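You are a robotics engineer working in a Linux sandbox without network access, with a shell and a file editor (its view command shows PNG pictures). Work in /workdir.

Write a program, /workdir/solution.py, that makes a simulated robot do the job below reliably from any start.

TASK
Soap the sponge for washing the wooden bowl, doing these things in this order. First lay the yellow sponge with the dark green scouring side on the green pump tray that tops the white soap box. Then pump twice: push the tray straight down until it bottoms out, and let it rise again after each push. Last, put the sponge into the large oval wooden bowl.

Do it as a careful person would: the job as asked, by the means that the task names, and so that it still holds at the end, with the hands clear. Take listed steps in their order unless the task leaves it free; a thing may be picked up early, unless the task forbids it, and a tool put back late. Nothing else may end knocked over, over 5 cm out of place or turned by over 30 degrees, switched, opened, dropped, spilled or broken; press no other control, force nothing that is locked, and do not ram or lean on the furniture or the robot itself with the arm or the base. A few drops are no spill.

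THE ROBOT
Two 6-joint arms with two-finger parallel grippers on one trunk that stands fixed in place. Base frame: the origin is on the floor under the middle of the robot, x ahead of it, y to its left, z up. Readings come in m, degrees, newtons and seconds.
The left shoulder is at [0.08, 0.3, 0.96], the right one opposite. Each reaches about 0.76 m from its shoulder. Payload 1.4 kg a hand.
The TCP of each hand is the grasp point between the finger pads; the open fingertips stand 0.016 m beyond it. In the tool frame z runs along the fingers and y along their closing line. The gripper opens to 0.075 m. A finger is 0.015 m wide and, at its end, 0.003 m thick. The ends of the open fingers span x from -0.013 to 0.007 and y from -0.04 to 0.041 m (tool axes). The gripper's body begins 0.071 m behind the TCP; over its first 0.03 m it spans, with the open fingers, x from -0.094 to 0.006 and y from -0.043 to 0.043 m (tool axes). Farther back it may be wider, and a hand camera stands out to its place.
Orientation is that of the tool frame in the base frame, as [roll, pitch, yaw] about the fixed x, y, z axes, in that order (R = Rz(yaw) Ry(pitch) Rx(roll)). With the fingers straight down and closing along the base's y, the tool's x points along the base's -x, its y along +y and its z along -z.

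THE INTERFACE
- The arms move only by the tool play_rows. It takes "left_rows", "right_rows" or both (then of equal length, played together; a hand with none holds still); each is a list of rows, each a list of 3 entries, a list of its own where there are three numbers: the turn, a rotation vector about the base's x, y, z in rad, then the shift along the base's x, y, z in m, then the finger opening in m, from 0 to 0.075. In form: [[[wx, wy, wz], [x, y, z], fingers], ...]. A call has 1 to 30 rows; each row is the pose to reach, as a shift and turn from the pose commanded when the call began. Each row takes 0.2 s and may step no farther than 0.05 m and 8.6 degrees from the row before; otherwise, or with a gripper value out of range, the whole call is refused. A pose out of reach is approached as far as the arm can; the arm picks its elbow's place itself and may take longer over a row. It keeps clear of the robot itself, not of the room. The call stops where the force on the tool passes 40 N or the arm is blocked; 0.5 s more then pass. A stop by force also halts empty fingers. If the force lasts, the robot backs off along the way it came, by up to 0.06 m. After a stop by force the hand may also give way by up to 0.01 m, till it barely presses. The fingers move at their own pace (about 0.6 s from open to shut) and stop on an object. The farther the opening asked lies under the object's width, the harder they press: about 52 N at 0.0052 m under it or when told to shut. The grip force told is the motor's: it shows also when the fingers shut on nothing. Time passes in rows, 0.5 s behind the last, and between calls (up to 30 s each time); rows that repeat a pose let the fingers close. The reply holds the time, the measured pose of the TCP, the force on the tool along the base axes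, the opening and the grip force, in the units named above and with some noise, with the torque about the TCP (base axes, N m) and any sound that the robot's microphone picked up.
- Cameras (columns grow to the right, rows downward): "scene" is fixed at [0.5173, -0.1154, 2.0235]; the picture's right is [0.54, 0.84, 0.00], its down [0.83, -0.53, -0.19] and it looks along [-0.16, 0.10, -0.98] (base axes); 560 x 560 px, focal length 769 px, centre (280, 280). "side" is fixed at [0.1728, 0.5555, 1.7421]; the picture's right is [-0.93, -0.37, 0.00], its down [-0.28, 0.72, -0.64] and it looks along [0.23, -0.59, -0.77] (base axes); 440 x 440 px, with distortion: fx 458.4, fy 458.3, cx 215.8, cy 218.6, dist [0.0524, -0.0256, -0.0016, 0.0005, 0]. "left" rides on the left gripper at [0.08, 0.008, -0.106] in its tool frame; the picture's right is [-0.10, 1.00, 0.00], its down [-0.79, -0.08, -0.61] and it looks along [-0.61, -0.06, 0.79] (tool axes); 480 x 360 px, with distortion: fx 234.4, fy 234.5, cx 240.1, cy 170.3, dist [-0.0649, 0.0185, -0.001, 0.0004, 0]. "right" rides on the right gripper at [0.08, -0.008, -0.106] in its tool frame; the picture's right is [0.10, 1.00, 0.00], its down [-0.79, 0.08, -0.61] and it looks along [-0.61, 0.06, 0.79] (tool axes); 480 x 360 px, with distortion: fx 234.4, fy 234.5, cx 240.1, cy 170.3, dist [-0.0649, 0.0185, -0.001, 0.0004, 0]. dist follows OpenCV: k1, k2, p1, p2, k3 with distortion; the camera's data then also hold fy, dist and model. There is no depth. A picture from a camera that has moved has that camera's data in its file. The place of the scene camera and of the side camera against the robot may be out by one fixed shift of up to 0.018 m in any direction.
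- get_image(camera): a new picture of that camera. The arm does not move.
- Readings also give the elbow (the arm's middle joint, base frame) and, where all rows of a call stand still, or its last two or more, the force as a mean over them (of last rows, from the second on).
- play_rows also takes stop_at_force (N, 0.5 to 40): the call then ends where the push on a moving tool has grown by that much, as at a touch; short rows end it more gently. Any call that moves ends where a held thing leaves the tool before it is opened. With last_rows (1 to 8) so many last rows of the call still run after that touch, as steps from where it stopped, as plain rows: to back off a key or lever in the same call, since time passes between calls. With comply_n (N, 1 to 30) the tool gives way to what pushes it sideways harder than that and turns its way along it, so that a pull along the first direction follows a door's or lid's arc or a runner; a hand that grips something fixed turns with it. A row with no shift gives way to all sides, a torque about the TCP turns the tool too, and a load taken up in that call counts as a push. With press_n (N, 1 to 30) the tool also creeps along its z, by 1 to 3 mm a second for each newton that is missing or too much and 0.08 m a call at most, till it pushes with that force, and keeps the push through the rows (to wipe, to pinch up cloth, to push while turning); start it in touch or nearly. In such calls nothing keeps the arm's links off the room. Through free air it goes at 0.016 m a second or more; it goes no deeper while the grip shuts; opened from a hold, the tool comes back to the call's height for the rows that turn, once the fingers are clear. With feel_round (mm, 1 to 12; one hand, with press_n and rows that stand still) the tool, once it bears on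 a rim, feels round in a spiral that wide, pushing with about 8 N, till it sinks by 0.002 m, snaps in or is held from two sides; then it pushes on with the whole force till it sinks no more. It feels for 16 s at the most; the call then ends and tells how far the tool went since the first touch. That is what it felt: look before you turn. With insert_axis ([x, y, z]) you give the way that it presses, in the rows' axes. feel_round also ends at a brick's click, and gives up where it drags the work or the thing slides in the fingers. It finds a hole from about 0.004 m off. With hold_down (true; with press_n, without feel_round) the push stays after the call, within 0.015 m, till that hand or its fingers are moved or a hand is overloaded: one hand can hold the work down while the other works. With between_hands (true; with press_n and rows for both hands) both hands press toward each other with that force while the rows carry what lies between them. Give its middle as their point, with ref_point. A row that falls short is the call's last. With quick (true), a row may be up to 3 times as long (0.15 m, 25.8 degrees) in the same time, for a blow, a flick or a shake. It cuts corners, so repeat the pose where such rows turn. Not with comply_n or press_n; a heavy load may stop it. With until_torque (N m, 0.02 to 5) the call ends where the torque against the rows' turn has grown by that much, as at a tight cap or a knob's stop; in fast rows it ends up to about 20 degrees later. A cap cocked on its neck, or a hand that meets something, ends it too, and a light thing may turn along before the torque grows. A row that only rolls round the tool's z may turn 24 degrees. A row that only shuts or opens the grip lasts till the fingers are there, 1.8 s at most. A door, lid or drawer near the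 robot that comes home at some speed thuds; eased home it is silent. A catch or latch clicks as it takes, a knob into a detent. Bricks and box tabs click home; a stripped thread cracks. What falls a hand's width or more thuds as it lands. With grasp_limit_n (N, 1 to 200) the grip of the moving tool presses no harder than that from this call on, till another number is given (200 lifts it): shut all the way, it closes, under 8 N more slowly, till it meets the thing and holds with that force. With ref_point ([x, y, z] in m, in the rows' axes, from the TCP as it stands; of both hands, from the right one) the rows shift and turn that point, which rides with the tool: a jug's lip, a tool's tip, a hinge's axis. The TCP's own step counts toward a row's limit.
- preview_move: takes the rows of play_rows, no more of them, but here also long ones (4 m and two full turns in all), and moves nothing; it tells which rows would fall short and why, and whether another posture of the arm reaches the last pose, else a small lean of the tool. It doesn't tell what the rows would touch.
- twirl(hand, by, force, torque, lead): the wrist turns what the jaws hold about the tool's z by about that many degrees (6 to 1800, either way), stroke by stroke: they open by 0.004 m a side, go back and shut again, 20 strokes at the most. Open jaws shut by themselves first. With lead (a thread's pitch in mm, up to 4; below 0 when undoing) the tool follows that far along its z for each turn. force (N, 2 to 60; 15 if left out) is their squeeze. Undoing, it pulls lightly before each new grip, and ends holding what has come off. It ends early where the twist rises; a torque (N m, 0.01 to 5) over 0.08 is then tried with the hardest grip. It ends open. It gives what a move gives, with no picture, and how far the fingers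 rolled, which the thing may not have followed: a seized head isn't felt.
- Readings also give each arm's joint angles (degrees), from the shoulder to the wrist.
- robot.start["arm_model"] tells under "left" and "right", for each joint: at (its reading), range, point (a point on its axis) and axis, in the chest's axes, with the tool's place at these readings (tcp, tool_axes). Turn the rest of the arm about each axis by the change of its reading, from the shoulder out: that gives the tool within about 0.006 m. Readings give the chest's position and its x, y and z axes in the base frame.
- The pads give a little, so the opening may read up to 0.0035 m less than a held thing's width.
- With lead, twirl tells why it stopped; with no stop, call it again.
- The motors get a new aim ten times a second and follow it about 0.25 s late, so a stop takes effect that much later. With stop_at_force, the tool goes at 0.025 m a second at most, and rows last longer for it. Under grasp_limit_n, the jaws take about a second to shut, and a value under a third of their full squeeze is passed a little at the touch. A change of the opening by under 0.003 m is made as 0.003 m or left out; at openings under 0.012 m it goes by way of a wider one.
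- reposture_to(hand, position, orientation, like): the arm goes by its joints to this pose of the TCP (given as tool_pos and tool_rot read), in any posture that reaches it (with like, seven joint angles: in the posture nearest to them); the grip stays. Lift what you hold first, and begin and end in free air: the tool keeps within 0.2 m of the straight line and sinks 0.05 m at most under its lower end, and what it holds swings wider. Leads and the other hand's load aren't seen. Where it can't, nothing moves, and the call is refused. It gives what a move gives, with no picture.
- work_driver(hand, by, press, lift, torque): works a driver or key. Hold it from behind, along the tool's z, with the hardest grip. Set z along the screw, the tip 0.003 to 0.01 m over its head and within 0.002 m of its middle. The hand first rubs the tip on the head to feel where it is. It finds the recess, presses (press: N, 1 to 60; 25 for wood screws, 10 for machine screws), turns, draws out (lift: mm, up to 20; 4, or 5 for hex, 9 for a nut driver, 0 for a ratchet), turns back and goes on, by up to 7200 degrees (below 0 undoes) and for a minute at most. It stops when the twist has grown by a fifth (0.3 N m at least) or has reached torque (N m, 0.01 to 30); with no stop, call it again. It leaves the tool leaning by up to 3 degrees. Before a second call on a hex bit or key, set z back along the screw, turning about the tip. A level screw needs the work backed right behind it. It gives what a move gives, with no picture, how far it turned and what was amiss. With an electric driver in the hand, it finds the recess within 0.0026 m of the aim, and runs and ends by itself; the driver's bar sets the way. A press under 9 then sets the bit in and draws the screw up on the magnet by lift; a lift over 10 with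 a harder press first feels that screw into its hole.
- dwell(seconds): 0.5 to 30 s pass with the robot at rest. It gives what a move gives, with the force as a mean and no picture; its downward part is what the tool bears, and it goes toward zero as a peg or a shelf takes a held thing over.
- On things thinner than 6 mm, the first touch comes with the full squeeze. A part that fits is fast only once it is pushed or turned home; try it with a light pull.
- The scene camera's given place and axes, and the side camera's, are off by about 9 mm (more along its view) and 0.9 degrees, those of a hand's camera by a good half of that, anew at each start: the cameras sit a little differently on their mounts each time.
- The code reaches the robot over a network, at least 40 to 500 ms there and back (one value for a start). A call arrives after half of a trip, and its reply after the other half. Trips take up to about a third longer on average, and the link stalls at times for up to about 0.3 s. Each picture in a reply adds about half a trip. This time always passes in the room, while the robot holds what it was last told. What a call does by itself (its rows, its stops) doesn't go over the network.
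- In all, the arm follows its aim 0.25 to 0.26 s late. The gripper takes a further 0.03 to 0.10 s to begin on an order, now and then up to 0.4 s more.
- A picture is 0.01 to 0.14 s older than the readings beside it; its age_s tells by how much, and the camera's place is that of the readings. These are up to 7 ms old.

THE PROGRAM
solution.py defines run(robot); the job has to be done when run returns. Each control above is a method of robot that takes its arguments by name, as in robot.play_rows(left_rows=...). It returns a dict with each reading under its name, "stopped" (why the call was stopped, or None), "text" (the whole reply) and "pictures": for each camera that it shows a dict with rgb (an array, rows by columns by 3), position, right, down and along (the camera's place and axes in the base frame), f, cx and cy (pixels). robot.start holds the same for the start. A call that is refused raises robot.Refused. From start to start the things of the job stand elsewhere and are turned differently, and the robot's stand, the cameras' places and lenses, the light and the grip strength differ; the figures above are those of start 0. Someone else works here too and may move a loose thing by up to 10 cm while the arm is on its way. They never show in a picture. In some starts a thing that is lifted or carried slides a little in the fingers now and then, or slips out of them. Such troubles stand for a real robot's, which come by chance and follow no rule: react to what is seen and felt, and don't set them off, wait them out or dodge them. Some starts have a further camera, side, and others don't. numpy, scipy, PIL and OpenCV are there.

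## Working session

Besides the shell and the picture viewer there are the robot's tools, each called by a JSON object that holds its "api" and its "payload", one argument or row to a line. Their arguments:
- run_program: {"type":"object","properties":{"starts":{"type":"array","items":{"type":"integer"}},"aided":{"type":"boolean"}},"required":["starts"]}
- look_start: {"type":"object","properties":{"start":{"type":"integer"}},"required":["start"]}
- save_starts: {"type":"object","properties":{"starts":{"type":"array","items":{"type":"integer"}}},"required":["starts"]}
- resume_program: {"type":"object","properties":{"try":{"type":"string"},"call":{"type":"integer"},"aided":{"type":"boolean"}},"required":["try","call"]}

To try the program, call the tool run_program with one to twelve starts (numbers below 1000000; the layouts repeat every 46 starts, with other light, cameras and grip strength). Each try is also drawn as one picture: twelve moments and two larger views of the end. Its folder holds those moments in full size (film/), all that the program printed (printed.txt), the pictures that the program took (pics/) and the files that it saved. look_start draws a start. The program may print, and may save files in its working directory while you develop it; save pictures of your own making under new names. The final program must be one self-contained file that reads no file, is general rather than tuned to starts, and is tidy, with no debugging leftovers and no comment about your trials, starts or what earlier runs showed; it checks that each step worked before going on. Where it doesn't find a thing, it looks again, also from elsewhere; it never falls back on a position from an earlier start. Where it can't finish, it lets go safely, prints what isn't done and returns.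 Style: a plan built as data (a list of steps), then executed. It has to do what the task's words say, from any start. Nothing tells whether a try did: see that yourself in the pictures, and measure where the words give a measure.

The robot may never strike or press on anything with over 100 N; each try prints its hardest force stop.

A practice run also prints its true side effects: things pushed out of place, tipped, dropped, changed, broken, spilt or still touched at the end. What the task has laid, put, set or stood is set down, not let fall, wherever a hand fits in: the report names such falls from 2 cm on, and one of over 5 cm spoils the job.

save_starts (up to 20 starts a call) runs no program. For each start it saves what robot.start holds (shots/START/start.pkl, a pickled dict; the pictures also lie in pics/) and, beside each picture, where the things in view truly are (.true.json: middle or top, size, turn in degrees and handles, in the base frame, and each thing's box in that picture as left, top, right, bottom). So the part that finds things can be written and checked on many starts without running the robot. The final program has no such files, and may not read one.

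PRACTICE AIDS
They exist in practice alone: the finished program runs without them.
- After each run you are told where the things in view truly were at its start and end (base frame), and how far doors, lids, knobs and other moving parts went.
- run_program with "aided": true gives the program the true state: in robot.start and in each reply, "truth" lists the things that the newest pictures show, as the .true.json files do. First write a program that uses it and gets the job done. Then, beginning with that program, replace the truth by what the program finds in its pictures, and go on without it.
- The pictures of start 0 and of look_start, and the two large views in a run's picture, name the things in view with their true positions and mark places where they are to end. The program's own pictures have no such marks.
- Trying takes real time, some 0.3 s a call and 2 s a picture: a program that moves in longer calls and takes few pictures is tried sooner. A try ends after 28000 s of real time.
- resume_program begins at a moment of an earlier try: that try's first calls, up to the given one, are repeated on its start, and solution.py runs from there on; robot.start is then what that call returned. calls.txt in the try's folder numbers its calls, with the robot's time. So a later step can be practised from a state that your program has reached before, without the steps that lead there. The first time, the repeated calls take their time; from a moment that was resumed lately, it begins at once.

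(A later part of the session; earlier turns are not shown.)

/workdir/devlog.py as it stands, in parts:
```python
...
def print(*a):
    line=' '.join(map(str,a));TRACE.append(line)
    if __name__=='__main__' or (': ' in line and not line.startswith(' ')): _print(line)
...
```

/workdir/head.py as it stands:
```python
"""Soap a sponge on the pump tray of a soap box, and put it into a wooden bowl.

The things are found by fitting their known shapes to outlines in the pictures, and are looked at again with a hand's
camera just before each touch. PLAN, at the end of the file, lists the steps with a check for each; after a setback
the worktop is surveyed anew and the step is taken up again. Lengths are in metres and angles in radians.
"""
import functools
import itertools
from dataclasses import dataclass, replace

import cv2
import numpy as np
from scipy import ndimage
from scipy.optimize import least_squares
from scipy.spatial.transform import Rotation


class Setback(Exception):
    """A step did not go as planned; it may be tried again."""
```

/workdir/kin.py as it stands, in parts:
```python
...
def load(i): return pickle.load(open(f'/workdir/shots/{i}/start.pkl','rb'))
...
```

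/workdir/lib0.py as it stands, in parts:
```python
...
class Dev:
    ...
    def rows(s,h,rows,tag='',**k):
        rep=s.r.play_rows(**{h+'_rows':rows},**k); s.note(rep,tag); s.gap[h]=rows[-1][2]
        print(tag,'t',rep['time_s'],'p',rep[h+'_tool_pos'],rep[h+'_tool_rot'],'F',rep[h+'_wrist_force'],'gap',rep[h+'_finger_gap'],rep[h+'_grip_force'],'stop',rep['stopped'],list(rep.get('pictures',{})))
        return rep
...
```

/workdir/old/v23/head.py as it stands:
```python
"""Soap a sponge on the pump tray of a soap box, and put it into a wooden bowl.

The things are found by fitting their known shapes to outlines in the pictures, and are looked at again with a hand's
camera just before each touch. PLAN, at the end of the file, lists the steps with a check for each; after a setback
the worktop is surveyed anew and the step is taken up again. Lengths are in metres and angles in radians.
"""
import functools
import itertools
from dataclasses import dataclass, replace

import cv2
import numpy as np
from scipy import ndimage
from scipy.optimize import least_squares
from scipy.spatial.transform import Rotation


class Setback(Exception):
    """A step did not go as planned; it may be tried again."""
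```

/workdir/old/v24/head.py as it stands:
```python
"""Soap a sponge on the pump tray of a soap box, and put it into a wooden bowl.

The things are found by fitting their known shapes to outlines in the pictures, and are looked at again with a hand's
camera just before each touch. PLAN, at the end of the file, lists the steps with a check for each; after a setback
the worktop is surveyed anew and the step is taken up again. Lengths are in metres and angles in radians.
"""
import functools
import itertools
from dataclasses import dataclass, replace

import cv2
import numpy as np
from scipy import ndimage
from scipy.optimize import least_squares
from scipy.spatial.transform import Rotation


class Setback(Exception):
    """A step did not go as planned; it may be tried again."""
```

{"api": "run_program", "payload": {
  "starts": [304,305,60,80,81,106,238,244],
  "aided": true
}}

```text
start 304: the program ran to its end; ended at 278 s after 150 calls; force stops 0; side effects: none; picture: runs/049_start304/film.png
truly, at the start (base frame, m): sponge middle [0.534, -0.044, 0.926]; washing-up soap caddy middle [0.502, 0.104, 0.932], turned -112.0 degrees; soap caddy tray middle [0.502, 0.103, 0.955], slid to -0.0 (shut 0.0, open 0.008); wooden dough bowl middle [0.676, -0.283, 0.962], turned -18.0 degrees; linen top drawer middle [0.553, -0.156, 0.755], slid to 0.0 (shut 0.0, open 0.43)
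truly, at the end (base frame, m): sponge middle [0.609, -0.282, 0.95]; washing-up soap caddy middle [0.502, 0.104, 0.932], turned -112.0 degrees; soap caddy tray middle [0.502, 0.103, 0.955], slid to -0.0 (shut 0.0, open 0.008); wooden dough bowl middle [0.676, -0.283, 0.962], turned -17.0 degrees
truly, parts that move: soap caddy tray slides from 0 (shut) to 8 (open) mm: -0 at the start, -0 to 8 on the way, -0 at the end; linen top drawer slides from 0 (shut) to 430 (open) mm: 0 at the start, 0 to 0 on the way, 0 at the end; second splashback socket switch turns from -7 (shut) to 7 (open) degrees: 7 at the start, 7 to 7 on the way, 7 at the end; linen middle drawer slides from 0 (shut) to 430 (open) mm: 0 at the start, 0 to 0 on the way, 0 at the end; kitchen tap lever turns from 0 (shut) to 48 (open) degrees: -0 at the start, -0 to -0 on the way, -0 at the end; splashback socket switch turns from -7 (shut) to 7 (open) degrees: -7 at the start, -7 to -7 on the way, -7 at the end
Done: the sponge is soaped and lies in the bowl.
tray peaks [2.4, 8.0, 8.0, 1.8]

start 305: the program ran to its end; ended at 313 s after 192 calls; force stops 0; side effects: none; picture: runs/049_start305/film.png
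truly, at the start (base frame, m): sponge middle [0.468, 0.0, 0.926]; washing-up soap caddy middle [0.513, 0.161, 0.93], turned -60.0 degrees; soap caddy tray middle [0.513, 0.161, 0.954], slid to -0.0 (shut 0.0, open 0.008); wooden dough bowl middle [0.772, -0.174, 0.962], turned 146.0 degrees; linen top drawer middle [0.553, -0.056, 0.755], slid to 0.0 (shut 0.0, open 0.43)
truly, at the end (base frame, m): sponge middle [0.73, -0.165, 0.969]; washing-up soap caddy middle [0.513, 0.161, 0.93], turned -60.0 degrees; soap caddy tray middle [0.513, 0.161, 0.954], slid to -0.0 (shut 0.0, open 0.008); wooden dough bowl middle [0.772, -0.174, 0.962], turned 146.0 degrees
truly, parts that move: soap caddy tray slides from 0 (shut) to 8 (open) mm: -0 at the start, -0 to 8 on the way, -0 at the end; linen top drawer slides from 0 (shut) to 430 (open) mm: 0 at the start, 0 to 0 on the way, 0 at the end; linen middle drawer slides from 0 (shut) to 430 (open) mm: 0 at the start, 0 to 0 on the way, 0 at the end; kitchen tap lever turns from 0 (shut) to 48 (open) degrees: -0 at the start, -0 to -0 on the way, -0 at the end; splashback socket switch turns from -7 (shut) to 7 (open) degrees: -7 at the start, -7 to -7 on the way, -7 at the end; second splashback socket switch turns from -7 (shut) to 7 (open) degrees: 7 at the start, 7 to 7 on the way, 7 at the end
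Done: the sponge is soaped and lies in the bowl.
tray peaks [8.0, 8.0, 2.5]

start 60: the program ran to its end; ended at 226 s after 129 calls; force stops 0; side effects: none; picture: runs/049_start60/film.png
truly, at the start (base frame, m): sponge middle [0.467, -0.037, 0.926]; washing-up soap caddy middle [0.542, 0.137, 0.93], turned 46.0 degrees; soap caddy tray middle [0.542, 0.137, 0.954], slid to -0.0 (shut 0.0, open 0.008); wooden dough bowl middle [0.72, -0.164, 0.962], turned -8.0 degrees; linen top drawer middle [0.603, -0.106, 0.755], slid to 0.0 (shut 0.0, open 0.43); sink cupboard right door middle [0.409, 0.351, 0.512], turned to 0.0 degrees (shut 0.0, open 105.0)
truly, at the end (base frame, m): sponge middle [0.685, -0.125, 0.953]; washing-up soap caddy middle [0.542, 0.137, 0.93], turned 46.0 degrees; soap caddy tray middle [0.542, 0.137, 0.954], slid to -0.0 (shut 0.0, open 0.008); wooden dough bowl middle [0.716, -0.163, 0.962], turned -6.0 degrees
truly, parts that move: soap caddy tray slides from 0 (shut) to 8 (open) mm: -0 at the start, -0 to 8 on the way, -0 at the end; linen top drawer slides from 0 (shut) to 430 (open) mm: 0 at the start, 0 to 0 on the way, 0 at the end; sink cupboard right door turns from 0 (shut) to 105 (open) degrees: 0 at the start, 0 to 0 on the way, 0 at the end; linen middle drawer slides from 0 (shut) to 430 (open) mm: 0 at the start, 0 to 0 on the way, 0 at the end; kitchen tap lever turns from 0 (shut) to 48 (open) degrees: -0 at the start, -0 to -0 on the way, -0 at the end; second splashback socket switch turns from -7 (shut) to 7 (open) degrees: 7 at the start, 7 to 7 on the way, 7 at the end; splashback socket switch turns from -7 (shut) to 7 (open) degrees: -7 at the start, -7 to -7 on the way, -7 at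 the end
Done: the sponge is soaped and lies in the bowl.
tray peaks [8.0, 8.0, 1.7]

start 80: the program ran to its end; ended at 287 s after 154 calls; force stops 0; side effects: none; picture: runs/049_start80/film.png
truly, at the start (base frame, m): sponge middle [0.37, -0.115, 0.926]; washing-up soap caddy middle [0.511, 0.079, 0.93], turned -116.0 degrees; soap caddy tray middle [0.511, 0.079, 0.954], slid to -0.0 (shut 0.0, open 0.008); wooden dough bowl middle [0.754, -0.207, 0.962], turned 5.0 degrees; linen top drawer middle [0.553, -0.156, 0.755], slid to 0.0 (shut 0.0, open 0.43); sink cupboard right door middle [0.359, 0.301, 0.512], turned to 0.0 degrees (shut 0.0, open 105.0); terracotta bowl middle [0.858, 0.06, 0.953], turned -90.0 degrees
truly, at the end (base frame, m): sponge middle [0.672, -0.201, 0.959]; washing-up soap caddy middle [0.511, 0.079, 0.93], turned -116.0 degrees; soap caddy tray middle [0.511, 0.079, 0.954], slid to -0.0 (shut 0.0, open 0.008); wooden dough bowl middle [0.753, -0.205, 0.962], turned 7.0 degrees
truly, parts that move: soap caddy tray slides from 0 (shut) to 8 (open) mm: -0 at the start, -0 to 8 on the way, -0 at the end; linen top drawer slides from 0 (shut) to 430 (open) mm: 0 at the start, 0 to 0 on the way, 0 at the end; sink cupboard right door turns from 0 (shut) to 105 (open) degrees: 0 at the start, 0 to 0 on the way, 0 at the end; kitchen tap lever turns from 0 (shut) to 48 (open) degrees: -0 at the start, -0 to -0 on the way, -0 at the end; second splashback socket switch turns from -7 (shut) to 7 (open) degrees: 7 at the start, 7 to 7 on the way, 7 at the end; splashback socket switch turns from -7 (shut) to 7 (open) degrees: -7 at the start, -7 to -7 on the way, -7 at the end
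Done: the sponge is soaped and lies in the bowl.
tray peaks [8.0, 8.0, 8.0, 2.1]

start 81: the program ran to its end; ended at 229 s after 127 calls; force stops 0; side effects: none; picture: runs/049_start81/film.png
truly, at the start (base frame, m): sponge middle [0.435, -0.066, 0.926]; washing-up soap caddy middle [0.545, -0.033, 0.93], turned -93.0 degrees; soap caddy tray middle [0.545, -0.033, 0.954], slid to -0.0 (shut 0.0, open 0.008); wooden dough bowl middle [0.742, -0.262, 0.962], turned -179.0 degrees; linen top drawer middle [0.603, -0.156, 0.755], slid to 0.0 (shut 0.0, open 0.43); sink cupboard right door middle [0.409, 0.301, 0.512], turned to 0.0 degrees (shut 0.0, open 105.0)
truly, at the end (base frame, m): sponge middle [0.671, -0.269, 0.95]; washing-up soap caddy middle [0.545, -0.033, 0.93], turned -93.0 degrees; soap caddy tray middle [0.545, -0.033, 0.954], slid to -0.0 (shut 0.0, open 0.008); wooden dough bowl middle [0.742, -0.262, 0.962], turned -179.0 degrees
truly, parts that move: soap caddy tray slides from 0 (shut) to 8 (open) mm: -0 at the start, -0 to 8 on the way, -0 at the end; linen top drawer slides from 0 (shut) to 430 (open) mm: 0 at the start, 0 to 0 on the way, 0 at the end; sink cupboard right door turns from 0 (shut) to 105 (open) degrees: 0 at the start, 0 to 0 on the way, 0 at the end; splashback socket switch turns from -7 (shut) to 7 (open) degrees: -7 at the start, -7 to -7 on the way, -7 at the end; second splashback socket switch turns from -7 (shut) to 7 (open) degrees: 7 at the start, 7 to 7 on the way, 7 at the end
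Done: the sponge is soaped and lies in the bowl.
tray peaks [3.1, 8.0, 8.0, 2.1]

start 106: the program ran to its end; ended at 344 s after 207 calls; force stops 0; side effects: soap caddy was pushed out of place; sponge was let fall 3 cm into its place; picture: runs/049_start106/film.png
truly, at the start (base frame, m): sponge middle [0.467, -0.037, 0.926]; washing-up soap caddy middle [0.542, 0.137, 0.93], turned 46.0 degrees; soap caddy tray middle [0.542, 0.137, 0.954], slid to -0.0 (shut 0.0, open 0.008); wooden dough bowl middle [0.72, -0.164, 0.962], turned -8.0 degrees; linen top drawer middle [0.603, -0.106, 0.755], slid to 0.0 (shut 0.0, open 0.43); sink cupboard right door middle [0.409, 0.351, 0.512], turned to 0.0 degrees (shut 0.0, open 105.0)
truly, at the end (base frame, m): sponge middle [0.648, -0.139, 0.951]; washing-up soap caddy middle [0.488, 0.109, 0.93], turned 46.0 degrees; soap caddy tray middle [0.488, 0.109, 0.954], slid to -0.0 (shut 0.0, open 0.008); wooden dough bowl middle [0.716, -0.157, 0.962], turned 0.0 degrees
truly, parts that move: soap caddy tray slides from 0 (shut) to 8 (open) mm: -0 at the start, -0 to 8 on the way, -0 at the end; linen top drawer slides from 0 (shut) to 430 (open) mm: 0 at the start, 0 to 0 on the way, 0 at the end; sink cupboard right door turns from 0 (shut) to 105 (open) degrees: 0 at the start, 0 to 0 on the way, 0 at the end; linen middle drawer slides from 0 (shut) to 430 (open) mm: 0 at the start, 0 to 0 on the way, 0 at the end; kitchen tap lever turns from 0 (shut) to 48 (open) degrees: -0 at the start, -0 to -0 on the way, -0 at the end; second splashback socket switch turns from -7 (shut) to 7 (open) degrees: 7 at the start, 7 to 7 on the way, 7 at the end; splashback socket switch turns from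 -7 (shut) to 7 (open) degrees: -7 at the start, -7 to -7 on the way, -7 at the end
Done: the sponge is soaped and lies in the bowl.
tray peaks [2.6, 2.3, 8.0, 8.0, 2.4]

start 238: the program ran to its end; ended at 209 s after 121 calls; force stops 0; side effects: none; picture: runs/049_start238/film.png
truly, at the start (base frame, m): sponge middle [0.421, -0.05, 0.926]; washing-up soap caddy middle [0.543, 0.074, 0.93], turned 61.0 degrees; soap caddy tray middle [0.543, 0.074, 0.954], slid to -0.0 (shut 0.0, open 0.008); wooden dough bowl middle [0.766, -0.192, 0.962], turned -171.0 degrees; linen top drawer middle [0.603, -0.106, 0.755], slid to 0.0 (shut 0.0, open 0.43); sink cupboard right door middle [0.409, 0.351, 0.512], turned to 0.0 degrees (shut 0.0, open 105.0)
truly, at the end (base frame, m): sponge middle [0.708, -0.174, 0.955]; washing-up soap caddy middle [0.543, 0.074, 0.93], turned 61.0 degrees; soap caddy tray middle [0.543, 0.074, 0.954], slid to -0.0 (shut 0.0, open 0.008); wooden dough bowl middle [0.766, -0.192, 0.962], turned -171.0 degrees
truly, parts that move: soap caddy tray slides from 0 (shut) to 8 (open) mm: -0 at the start, -0 to 8 on the way, -0 at the end; linen top drawer slides from 0 (shut) to 430 (open) mm: 0 at the start, 0 to 0 on the way, 0 at the end; sink cupboard right door turns from 0 (shut) to 105 (open) degrees: 0 at the start, 0 to 0 on the way, 0 at the end; second splashback socket switch turns from -7 (shut) to 7 (open) degrees: 7 at the start, 7 to 7 on the way, 7 at the end; splashback socket switch turns from -7 (shut) to 7 (open) degrees: -7 at the start, -7 to -7 on the way, -7 at the end
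Done: the sponge is soaped and lies in the bowl.
tray peaks [8.0, 8.0, 2.7]

start 244: the program ran to its end; ended at 226 s after 131 calls; force stops 0; side effects: none; picture: runs/049_start244/film.png
truly, at the start (base frame, m): sponge middle [0.467, -0.037, 0.926]; washing-up soap caddy middle [0.542, 0.137, 0.93], turned 46.0 degrees; soap caddy tray middle [0.542, 0.137, 0.954], slid to -0.0 (shut 0.0, open 0.008); wooden dough bowl middle [0.72, -0.164, 0.962], turned -8.0 degrees; linen top drawer middle [0.603, -0.106, 0.755], slid to 0.0 (shut 0.0, open 0.43); sink cupboard right door middle [0.409, 0.351, 0.512], turned to 0.0 degrees (shut 0.0, open 105.0)
truly, at the end (base frame, m): sponge middle [0.649, -0.134, 0.953]; washing-up soap caddy middle [0.542, 0.137, 0.93], turned 46.0 degrees; soap caddy tray middle [0.542, 0.137, 0.954], slid to -0.0 (shut 0.0, open 0.008); wooden dough bowl middle [0.707, -0.157, 0.962], turned 1.0 degrees
truly, parts that move: soap caddy tray slides from 0 (shut) to 8 (open) mm: -0 at the start, -0 to 8 on the way, -0 at the end; linen top drawer slides from 0 (shut) to 430 (open) mm: 0 at the start, 0 to 0 on the way, 0 at the end; sink cupboard right door turns from 0 (shut) to 105 (open) degrees: 0 at the start, 0 to 0 on the way, 0 at the end; linen middle drawer slides from 0 (shut) to 430 (open) mm: 0 at the start, 0 to 0 on the way, 0 at the end; kitchen tap lever turns from 0 (shut) to 48 (open) degrees: -0 at the start, -0 to -0 on the way, -0 at the end; second splashback socket switch turns from -7 (shut) to 7 (open) degrees: 7 at the start, 7 to 7 on the way, 7 at the end; splashback socket switch turns from -7 (shut) to 7 (open) degrees: -7 at the start, -7 to -7 on the way, -7 at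 the end
Done: the sponge is soaped and lies in the bowl.
tray peaks [8.0, 8.0]
```

```bash
cd /workdir && cut -c1-200 runs/049_start80/trace.txt | head -120
```

```text
== 1 #0 find the sponge, the soap box and the bowl
  11 saw box 0.83/0.75/0.54 d[ 2  2 -1] -0° bowl 0.71/0.72/0.67 d[2 2 1] 2° sponge 0.90/0.78/0.66 d[1 1 0] 0°
== 13 #10 lay the sponge on the tray
fetch right 2.8 40.0 -0.0 relay right 9.8
  17 saw sponge 0.70 d[-1 -8 -2] -1° mis z-0 [0 3 0]
  off [ 1.  1. 27.] 2.0
  22 saw sponge 0.80 d[-3 -7 -2] -1° mis z-2 [0 3 0]
  off [2. 2. 1.] 1.0
  26 glance sponge 0.00 [ 1 -2 -3]
  30 saw sponge 0.78 d[-1 -6 -2] -1° mis z-2 [0 3 0]
  off [2. 1. 2.] 0.0
  34 glance sponge 0.59 [ 2 -2 -3]
  lateral 2.3
  37 before g0.2 off [-0.6  0.5  1.6] [ 0.37  -0.115  0.926]
  38 before g5.9 off [-2.3  0.2  1.6] [ 0.371 -0.116  0.927]
  40 gripped r g8.5 32mm true-believed [ 3  7 -3] top 19 at [ 0.369 -0.118  0.93 ]
  42 lifted r g7.9 32mm true-believed [ 3  8 -4] top 20 at [ 0.368 -0.118  0.953]
seat 0 -10.0 2.2
  45 vantage r g8.4 32mm true-believed [-1 14 -4] top 23 at [ 0.485 -0.001  1.084]
  46 saw box 0.51 d[ -9 -29  -1] -1° mis z5 [2 2 0]
seat 0 0.0 0.4
  50 glance box 0.51 [10  1  4]
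seat 0 0.0 0.4
  54 vantage r g8.1 32mm true-believed [-3 15  0] top 27 at [0.409 0.    1.067]
  55 saw box 0.56 d[ -6 -19   0] -1° mis z11 [-1  4  0]
seat 0 -10.0 2.2
  60 release r g8.3 32mm true-believed [ 1 12  9] top 22 at [0.505 0.072 0.992]
  62 glance sponge 0.63 [ -3  -2 -12]
  leg 0: out -1 side 0.7
  leg 8: out 3 side -1.0
  66 glance sponge 0.67 [ -2  -5 -12]
  leg 16: out 7 side 0.7
  leg 24: out 25 side -0.9
  leg 33: out 32 side -0.1
  leg 45: out 43 side -0.1
  leg 60: out 67 side -0.1
  caught 0
  74 saw sponge 0.73 d[  0 -14  -1] -0° mis z1 [0 3 0]
== 76 #61 pump the first time
  80 saw sponge 0.83 d[  3 -11   3] -1° mis z20 [-3 -4  0]
  push left tilt 25: 18.5 mm 7.8 N 0.008
  push left tilt 25: 21.2 mm 9.0 N 0.008
  push left tilt 25: 23.7 mm 9.0 N 0.008
  push left tilt 25: 27.5 mm 11.7 N 0.008
  91 saw sponge 0.66 d[ -4 -15   4] 2° mis z27 [-1 -2  0] S
== 93 #75 pump the second time
  96 saw sponge 0.67 d[ 14 -27   3] 2° mis z24 [4 2 0] S
  push left tilt 25: 22.3 mm 7.6 N 0.008
  push left tilt 25: 26.2 mm 5.3 N 0.008
  push left tilt 25: 29.1 mm 6.3 N 0.008
  111 saw sponge 0.63 d[  4 -16   2] 1° mis z18 [ 0 -2  0] S
  116 saw sponge 0.63 d[  9 -12   3] 1° mis z24 [-4 -1  0] S
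  push left tilt 25: 21.3 mm 5.2 N 0.008
  push left tilt 25: 25.7 mm 6.9 N 0.008
  push left tilt 25: 28.8 mm 6.3 N 0.008
  127 saw sponge 0.56 d[ 11 -21   3] 2° mis z21 [3 1 0] S
== 129 #106 put the sponge into the bowl
fetch right 15.9 50.0 0.013 relay right 20.9
  133 saw sponge 1.00 d[  1 -14  -1] 0° mis z-0 [-1  4 -1] S
  off [10. 12. 20.] 2.0
  137 saw sponge 1.00 d[ -2 -12  -1] 0° mis z-1 [-1  3  0] S
  off [1. 3. 2.] 1.0
  140 glance sponge 0.72 [ 3  0 -4]
  lateral 0.3
  143 before g0.1 off [ 0.5  0.8 -0.7] [0.484 0.084 0.973]
  144 before g4.8 off [-1.   0.6  0.1] [0.485 0.085 0.972]
  146 gripped r g8.5 32mm true-believed [ 1 14 -5] top 19 at [0.484 0.085 0.977]
  148 lifted r g8.3 32mm true-believed [ 2 14 -6] top 20 at [0.483 0.084 1.008]
  151 vantage r g7.8 32mm true-believed [ 4  8 -6] top 27 at [ 0.485 -0.146  1.122]
  154 saw bowl 0.57/0.53/0.49 d[-10   6   0] 6° mis z8 [ 2  5 -1] S
bowl [13.1] drop 18 [ 9. 54. 35. 45.  8. 15.] [ 0.66  -0.206  0.969] [0.022 0.081 0.996]
  159 saw bowl 0.50/0.41 d[-21  14   0] 8° S
  164 saw bowl 0.51/0.34 d[-14  12   0] 7° S
  169 saw bowl 0.49/0.33 d[-20  13   0] 7° S
  171 release r g9.0 32mm true-believed [6 0 9] top 29 at [ 0.663 -0.206  0.979]
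  left [-0.045  0.     0.053] 0.0319 0.0
  in bowl right 65.8
== 183 #152 take the hands clear
Done: the sponge is soaped and lies in the bowl.
```

```bash
cd /workdir && cut -c1-200 runs/049_start106/trace.txt | head -150; cat devlog.py
```

```text
== 1 #0 find the sponge, the soap box and the bowl
  9 saw box 0.86/0.81/0.77/0.70 d[ 3 -1  1] 0° bowl 0.66/0.72/0.52/0.42 d[ 9  1 -1] -0° sponge 0.91/0.89/0.85/0.78 d[ 6 -1  0] -0°
== 11 #8 lay the sponge on the tray
fetch left 1.9 40.0 0.0 relay right 8.9
  15 saw sponge 0.74 d[ -9 -15   0] -1° mis z10 [-2  0  0]
  off [ 3.  6. 24.] 3.0
  20 saw sponge 0.92 d[-10 -15   0] -1° mis z10 [-2  0  0]
  off [0. 0. 1.] 1.0
  23 glance sponge 0.98 [0 1 1]
  lateral -2.5
  26 before g0.0 off [-0.6 -0.7  1.9] [ 0.467 -0.037  0.926]
  27 before g8.7 off [-1.  -0.2  1.7] [ 0.469 -0.038  0.927]
  29 gripped l g14.7 33mm true-believed [13 13  1] top 17 at [ 0.469 -0.037  0.934]
  31 lifted l g14.7 33mm true-believed [13 13  1] top 17 at [ 0.469 -0.037  0.961]
seat 0 0.0 0.0
  33 vantage l g15.0 33mm true-believed [ 7 10  4] top 18 at [0.453 0.183 1.01 ]
  34 saw box 0.67 d[ -6 -11   0] -0° mis z9 [-1 -2  0]
seat 0 0.0 0.0
  39 glance box 0.00 [0 0 0]
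seat 0 0.0 0.0
  43 vantage l g14.8 33mm true-believed [ 8 12  4] top 18 at [0.454 0.192 1.005]
  44 saw box 0.79 d[ -7 -13   0] -1° mis z8 [-2 -2  0]
seat 0 0.0 0.0
  48 release l g14.6 33mm true-believed [ 7 10  2] top 17 at [0.542 0.131 0.989]
  50 glance sponge 0.00 [-6  2  5]
  leg 0: out -0 side 0.0
  leg 8: out 6 side 0.1
  54 glance sponge 0.00 [-5  0  3]
  leg 16: out 13 side 1.5
  leg 24: out 25 side -0.6
  leg 33: out 31 side -0.1
  leg 45: out 46 side 0.1
  leg 60: out 62 side -8.8
  caught 506
  back [-1.2  6.1  0. ]
  back [ 0.6  0.7 -2.5]
  back [ 0.1 -0.4 -0.1]
  back [ 0.5 -0.2  1.6]
  back [-0.5  0.5 -1.1]
  back [ 0.1 -0.8  0. ]
  back [ 0.2 -1.5  0.1]
  78 glance sponge 0.00 [-5 -2  5]
  leg 0: out 0 side 0.0
  leg 8: out 6 side 3.3
  82 glance sponge 0.00 [-10  -2   2]
  leg 16: out 17 side 4.3
  leg 24: out 21 side 0.6
  leg 33: out 35 side -0.2
  leg 45: out 45 side 0.4
  leg 60: out 60 side -9.7
  caught 0
  90 saw sponge 0.69 d[ -4 -13   0] -1° mis z6 [-1 -1  0]
fetch right 2.3 50.0 -0.026 relay right 12.4
  97 saw sponge 0.75 d[ 3 -9 -1] -1° mis z-0 [-2  2  0]
  off [23.  6. 25.] 3.0
  103 saw sponge 0.73 d[ 4 -6 -1] -1° mis z-1 [-2  2  0]
  off [3. 1. 2.] 0.0
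  107 glance sponge 0.00 [ 3  0 -5]
  112 saw sponge 0.76 d[ 4 -7 -1] -1° mis z-1 [-2  2  0]
  off [1. 1. 1.] 0.0
  116 glance sponge 0.00 [ 2 -1 -4]
  lateral -0.6
  119 before g0.2 off [ 0.8 -0.1  2.2] [0.515 0.106 0.973]
  120 before g4.4 off [0.4 0.2 2.3] [0.516 0.106 0.972]
  122 gripped r g6.8 34mm true-believed [-3  7 -5] top 20 at [0.516 0.106 0.976]
  124 lifted r g7.2 32mm true-believed [-2  8 -5] top 19 at [0.516 0.106 1.009]
seat 0 0.0 0.0
  126 vantage r g6.8 32mm true-believed [-2  7 -5] top 20 at [0.519 0.107 1.027]
  127 saw box 0.52 d[ 2 -6 -2] -2° mis z0 [-1  1  0]
seat 0 0.0 0.0
  133 glance box 0.75 [ 4  0 -3]
  135 release r g6.9 32mm true-believed [-1  7 -3] top 19 at [0.489 0.112 0.979]
  137 glance sponge 0.00 [ 0 -1 -5]
  leg 0: out -0 side 0.1
  leg 8: out 0 side -0.0
  141 glance sponge 0.00 [ 1 -2 -5]
  leg 16: out 8 side -0.5
  leg 24: out 27 side -0.5
  leg 33: out 34 side -0.5
  leg 45: out 43 side 0.2
  leg 60: out 63 side 0.1
  caught 0
  149 saw sponge 0.83 d[ 4 -9 -1] -1° mis z0 [-2  2  0]
== 151 #126 pump the first time
  155 saw sponge 0.86 d[-1 -6  1] -2° mis z10 [-2 -3  0]
  push left tilt 25: 17.9 mm 3.1 N 0.008
  push left tilt 25: 19.7 mm 2.5 N 0.008
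  push left tilt 25: 23.9 mm 3.1 N 0.008
  push left tilt 25: 28.2 mm 5.1 N 0.008
  push left tilt 25: 31.2 mm 10.9 N 0.008
  168 saw sponge 1.00 d[ 0 -7  1] -2° mis z12 [-1 -2  0] S
== 170 #142 pump the second time
  172 saw sponge 1.00 d[ 0 -8  1] -2° mis z11 [-1 -2  0] S
  push left tilt 25: 21.0 mm 9.4 N 0.008
  push left tilt 25: 24.2 mm 7.7 N 0.008
  push left tilt 25: 27.2 mm 10.6 N 0.008
  182 saw sponge 1.00 d[-1 -7  1] -1° mis z11 [-1 -2  0] S
== 184 #153 put the sponge into the bowl
fetch right 17.0 50.0 -0.0 relay right 22.6
  188 saw sponge 0.94 d[ 1 -9  0] -1° mis z3 [-3  2  0] S
  off [14.  2. 21.] 1.0
  193 saw sponge 0.84 d[ 0 -9  0] -1° mis z2 [-2  1  0] S
  off [1. 0. 1.] 1.0
  196 glance sponge 0.86 [ 5  2 -4]
  lateral -2.2
  199 before g0.0 off [ 0.8  1.5 -0.1] [0.488 0.113 0.973]
  200 before g5.5 off [-0.4  2.3  0.5] [0.489 0.113 0.972]
  202 gripped r g8.1 33mm true-believed [ 1  9 -5] top 20 at [0.489 0.112 0.982]
  204 lifted r g7.9 33mm true-believed [ 1 10 -4] top 19 at [0.489 0.112 1.016]
  207 vantage r g7.9 33mm true-believed [ 2 10 -3] top 21 at [ 0.451 -0.11   1.125]
  210 saw bowl 0.53/0.51/0.30 d[-5  6 -1] 0° mis z1 [ 1  1 -4] S
bowl [11.5] drop 13 [20. 54. 39. 46. 27. 53.] [ 0.659 -0.117  0.967] [-0.049  0.335  0.941]
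  215 saw bowl 0.34/0.33 d[-7 30  0] 4° S
  220 saw bowl 0.27/0.22 d[-13  32   0] 11° S
  224 vantage r g7.3 33mm true-believed [ 0  1 -3] top 24 at [ 0.453 -0.111  1.115]
  227 saw bowl 0.56/0.52/0.31 d[-3 11 -1] 2° mis z2 [ 1  2 -5] S
bowl [19.6] drop 31 [18. 40. 65. 23. 17. 29.] [ 0.648 -0.126  0.98 ] [0.087 0.23  0.969]
  233 release r g7.3 33mm true-believed [ 4 -6 -1] top 27 at [ 0.649 -0.134  0.98 ]
  left [-0.035 -0.01   0.06 ] 0.0317 0.1
  in bowl right 80.8
== 244 #205 take the hands clear
Done: the sponge is soaped and lies in the bowl.


import pickle, traceback
np.set_printoptions(precision=3, suppress=True, linewidth=200)
_print=print;TRACE=[]
def print(*a):
    line=' '.join(map(str,a));TRACE.append(line)
    if __name__=='__main__' or (': ' in line and not line.startswith(' ')): _print(line)
class Logged:
    def __init__(s,robot):
        s._r=robot;s.start=robot.start;s.Refused=robot.Refused;s.log=[('start',{},robot.start)];s.T={};s.note(robot.start);s.n=0
    def note(s,rep):
        for t in rep.get('truth',[]): s.T[t['name']]=t
    def __getattr__(s,name):
        f=getattr(s._r,name)
        def call(**k):
            rep=f(**k);s.log.append((name,k,rep));s.note(rep);s.n+=1;return rep
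        return call
    def mark(s,*a): s.log.append(('mark',a,{}));print('==',len(s.log)-1,'#%d'%s.n,*a)
    def save(s):
        pickle.dump(s.log,open('log.pkl','wb'));open('trace.txt','w').write('\n'.join(TRACE)+'\n')
        tr=[t['now'] for _,_,r in s.log for t in r.get('truth',[]) if t['name']=='soap caddy tray'];peaks=[];m=0
        for v in tr+[0]:
            if v>0.0015: m=max(m,v)
            elif m: peaks.append(round(m*1000,1));m=0
        if tr: _print('tray peaks',peaks)
    def before(s,arm,goal):
        t=s.true('sponge')
        print('  %d before g%.1f off %s'%(len(s.log),arm['grip_force'],((arm.tool.pos-goal.pos)@t.rot*1000).round(1) if t else ''),t and t.pos)
    def tray(s): return s.T.get('soap caddy tray',{}).get('now')
    def true(s,name):
        T=s.T
        if name=='sponge':
            if 'sponge' not in T: return None
            c=np.array(T['sponge']['corners']);e=c[1]-c[0];f=c[2]-c[1];e=e if np.linalg.norm(e[:2])>np.linalg.norm(f[:2]) else f
            return Pose(np.array(T['sponge']['centre']),turn(2,np.arctan2(e[1],e[0])))
        t=T.get('washing-up soap caddy' if name=='box' else 'wooden dough bowl')
        return t and Pose(np.array(t['centre'][:2]+[t['foot_top_z'][0]]),turn(2,np.radians(t['yaw'])))
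    def saw(s,eyes,groups,views,found=()):
        o='  %d saw'%(len(s.log)-1);rec={}
        for n,g in groups.items():
            p=getattr(eyes.room,n);t=s.true(n)
            o+=' %s %s'%(n,'/'.join('%.2f'%x.merit for x in g))
            o+=' d%s %.0f°'%(((p.pos-t.pos)*1000).round().astype(int),(np.degrees(p.yaw-t.yaw)+90)%180-90) if t else ' %s %.0f°'%(p.pos,np.degrees(p.yaw))
            rec[n]=[(next(c for c,v in views.items() if v is x.view),x.merit,x.view.project(x.view.rim((x.skew@x.pose).carry(SHAPES[x.shape]))[0])) for x in g]
        hs=[h for h in HANDS if h in views]
        if len(hs)==1 and groups:
            m=eyes.room.misread[hs[0]];w=np.degrees(Rotation.from_matrix(m.rot).as_rotvec())
            o+=' mis z%.0f %s'%(m.pos[2]*1000,w.round().astype(int));rec['mis']=(hs[0],m.pos,w,eyes.arms[hs[0]].joints,{n:(getattr(eyes.room,n).pos,s.true(n) and s.true(n).pos) for n in groups})
        if not groups: o+=' NONE '+' '.join('%.2f'%x.merit for x in found[:5])
        print(o+(' S' if eyes.soaped else ''));s.log.append(('saw',rec,{}))
    def glanced(s,eyes,hand,thing,view,shift,fit):
        p=(view.tool@eyes.arms[hand].tool.inverted()@getattr(eyes.room,thing)).shifted(shift)
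        print('  %d glance %s %.2f %s'%(len(s.log)-1,thing,fit,(shift@getattr(eyes.room,thing).rot*1000).round().astype(int)))
        s.log.append(('saw',{thing:[(hand,fit,view.project(view.rim(p.carry(SHAPES[SHOWN_BY[thing][-1]]))[0]))]},{}))
    def hold(s,what,arm):
        t=s.true('sponge');o='  %d %s %s g%.1f %.0fmm'%(len(s.log),what,arm.hand[0],arm['grip_force'],1000*arm['finger_gap'])
        if t: o+=' true-believed %s top %.0f at %s'%(((t.pos-(arm.tool@arm.held).pos)*1000).round().astype(int),1000*(s.T['sponge']['top_z']-t.pos[2]),t.pos)
        print(o);s.get_image(camera=arm.hand)
_run=run
def run(robot):
    robot=Logged(robot)
    try: _run(robot)
    finally:
        robot.save()
```

```bash
cd /workdir && cat > boxmv.py <<'EOF'
import pickle,sys,numpy as np
np.set_printoptions(precision=3,suppress=True,linewidth=220)
d,a,b=sys.argv[1],int(sys.argv[2]),int(sys.argv[3])
L=pickle.load(open('runs/'+d+'/log.pkl','rb'));T={}
for i,(name,k,r) in enumerate(L):
    for t in r.get('truth',[]): T[t['name']]=t
    if not a<=i<=b or name not in('play_rows','get_image'): continue
    bx=T['washing-up soap caddy'];s=T['sponge']
    if name=='get_image': print(i,'pic',k,'%.1f'%r['time_s'],'box',bx['centre'],bx['yaw'],'sp',s['centre'],'top',s['top_z']);continue
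    h='left' if 'left_rows' in k else 'right';rows=k[h+'_rows']
    print(i,h[0],len(rows),'%.1f'%r['time_s'],np.array(rows[-1][1]),'->',np.array(r[h+'_tool_pos']),'F',r[h+'_wrist_force'],'g',r[h+'_finger_gap'],'box',bx['centre'],bx['yaw'],'sp',s['centre'],T['soap caddy tray'].get('now'))
EOF
python boxmv.py 049_start106 32 92; grep -n "def sponge_on_tray" -A 8 k_world.py; grep -n "^SPONGE\|^BOX\|^TRAY" k_*.py head.py
```

```text
32 l 25 58.4 [-0.011  0.227  0.047] -> [0.446 0.174 1.021] F [2.5, -4.1, 1.1] g 0.0334 box [0.542, 0.137, 0.93] 46.0 sp [0.453, 0.183, 1.01] -0.0
154:    def sponge_on_tray(self):
155-        place = self.box.local(self.sponge.pos) - (BOX[2] + SPONGE[2] / 2) * UP
156-        return np.all(np.abs(place) < [0.03, 0.022, 0.01])
157-
158-    def from_box(self, points):
159-        return box_distance(self.box.local(points), BOX * [0.5, 0.5, 1])
160-
161-    def room_at(self, places):
162-        """Distance of places on the worktop from the box and the bowl."""
k_plan.py:7:TRAY_FACE = np.column_stack(grid(np.linspace(-0.5, 0.5, 5) * TRAY[0], np.linspace(-0.5, 0.5, 4) * TRAY[1], BOX[2]))
k_see.py:27:SPONGE_STANCES = [ON_WORKTOP @ way for way in [LYING, ON_EDGE, *ON_TRAY, *LEANING]]
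k_world.py:5:SPONGE = np.array([0.09, 0.06, 0.032])
k_world.py:6:BOX = np.array([0.13, 0.09, 0.048])
k_world.py:7:TRAY = np.array([0.116, 0.076, 0.008])Traceback (most recent call last):
  File "/workdir/boxmv.py", line 9, in <module>
    if name=='get_image': print(i,'pic',k,'%.1f'%r['time_s'],'box',bx['centre'],bx['yaw'],'sp',s['centre'],'top',s['top_z']);continue
                                                 ~^^^^^^^^^^
KeyError: 'time_s'
```

```bash
cd /workdir && python boxmv.py 049_start80 58 128; ls runs/049_start106/pics | head -80 | tr '\n' ' '
```

```text
58 r 3 87.5 [ 0.002  0.005 -0.011] -> [0.496 0.045 1.025] F [-0.1, -1.1, 0.8] g 0.0316 box [0.511, 0.079, 0.93] -116.0 sp [0.497, 0.056, 1.019] -0.0
59 r 5 89.3 [ 0.009  0.016 -0.022] -> [0.504 0.061 0.999] F [-1.8, -1.7, -0.4] g 0.0316 box [0.511, 0.079, 0.93] -116.0 sp [0.505, 0.072, 0.992] -0.0
000_left.json 000_left.png 000_right.json 000_right.png 000_scene.json 000_scene.png 000_side.json 000_side.png 007_scene.json 007_scene.png 008_side.json 008_side.png 009_left.json 009_left.png 010_right.json 010_right.png 016_left.json 016_left.png 021_left.json 021_left.png 023_left.json 023_left.png 029_left.json 029_left.png 031_left.json 031_left.png 034_left.json 034_left.png 035_left.json 035_left.png 040_left.json 040_left.png 044_left.json 044_left.png 045_left.json 045_left.png 048_left.json 048_left.png 051_left.json 051_left.png 054_left.json 054_left.png 062_left.json 062_left.png 082_left.json 082_left.png 085_left.json 085_left.png 092_left.json 092_left.png 093_left.json 093_left.png 101_right.json 101_right.png 107_right.json 107_right.png 110_right.json 110_right.png 115_right.json 115_right.png 118_right.json 118_right.png 124_right.json 124_right.png 126_right.json 126_right.png 128_right.json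 128_right.png 129_right.json 129_right.png 135_right.json 135_right.png 136_right.json 136_right.png 138_right.json 138_right.png 141_right.json 141_right.png 148_right.json 148_right.png Traceback (most recent call last):
  File "/workdir/boxmv.py", line 9, in <module>
    if name=='get_image': print(i,'pic',k,'%.1f'%r['time_s'],'box',bx['centre'],bx['yaw'],'sp',s['centre'],'top',s['top_z']);continue
                                                 ~^^^^^^^^^^
KeyError: 'time_s'
```

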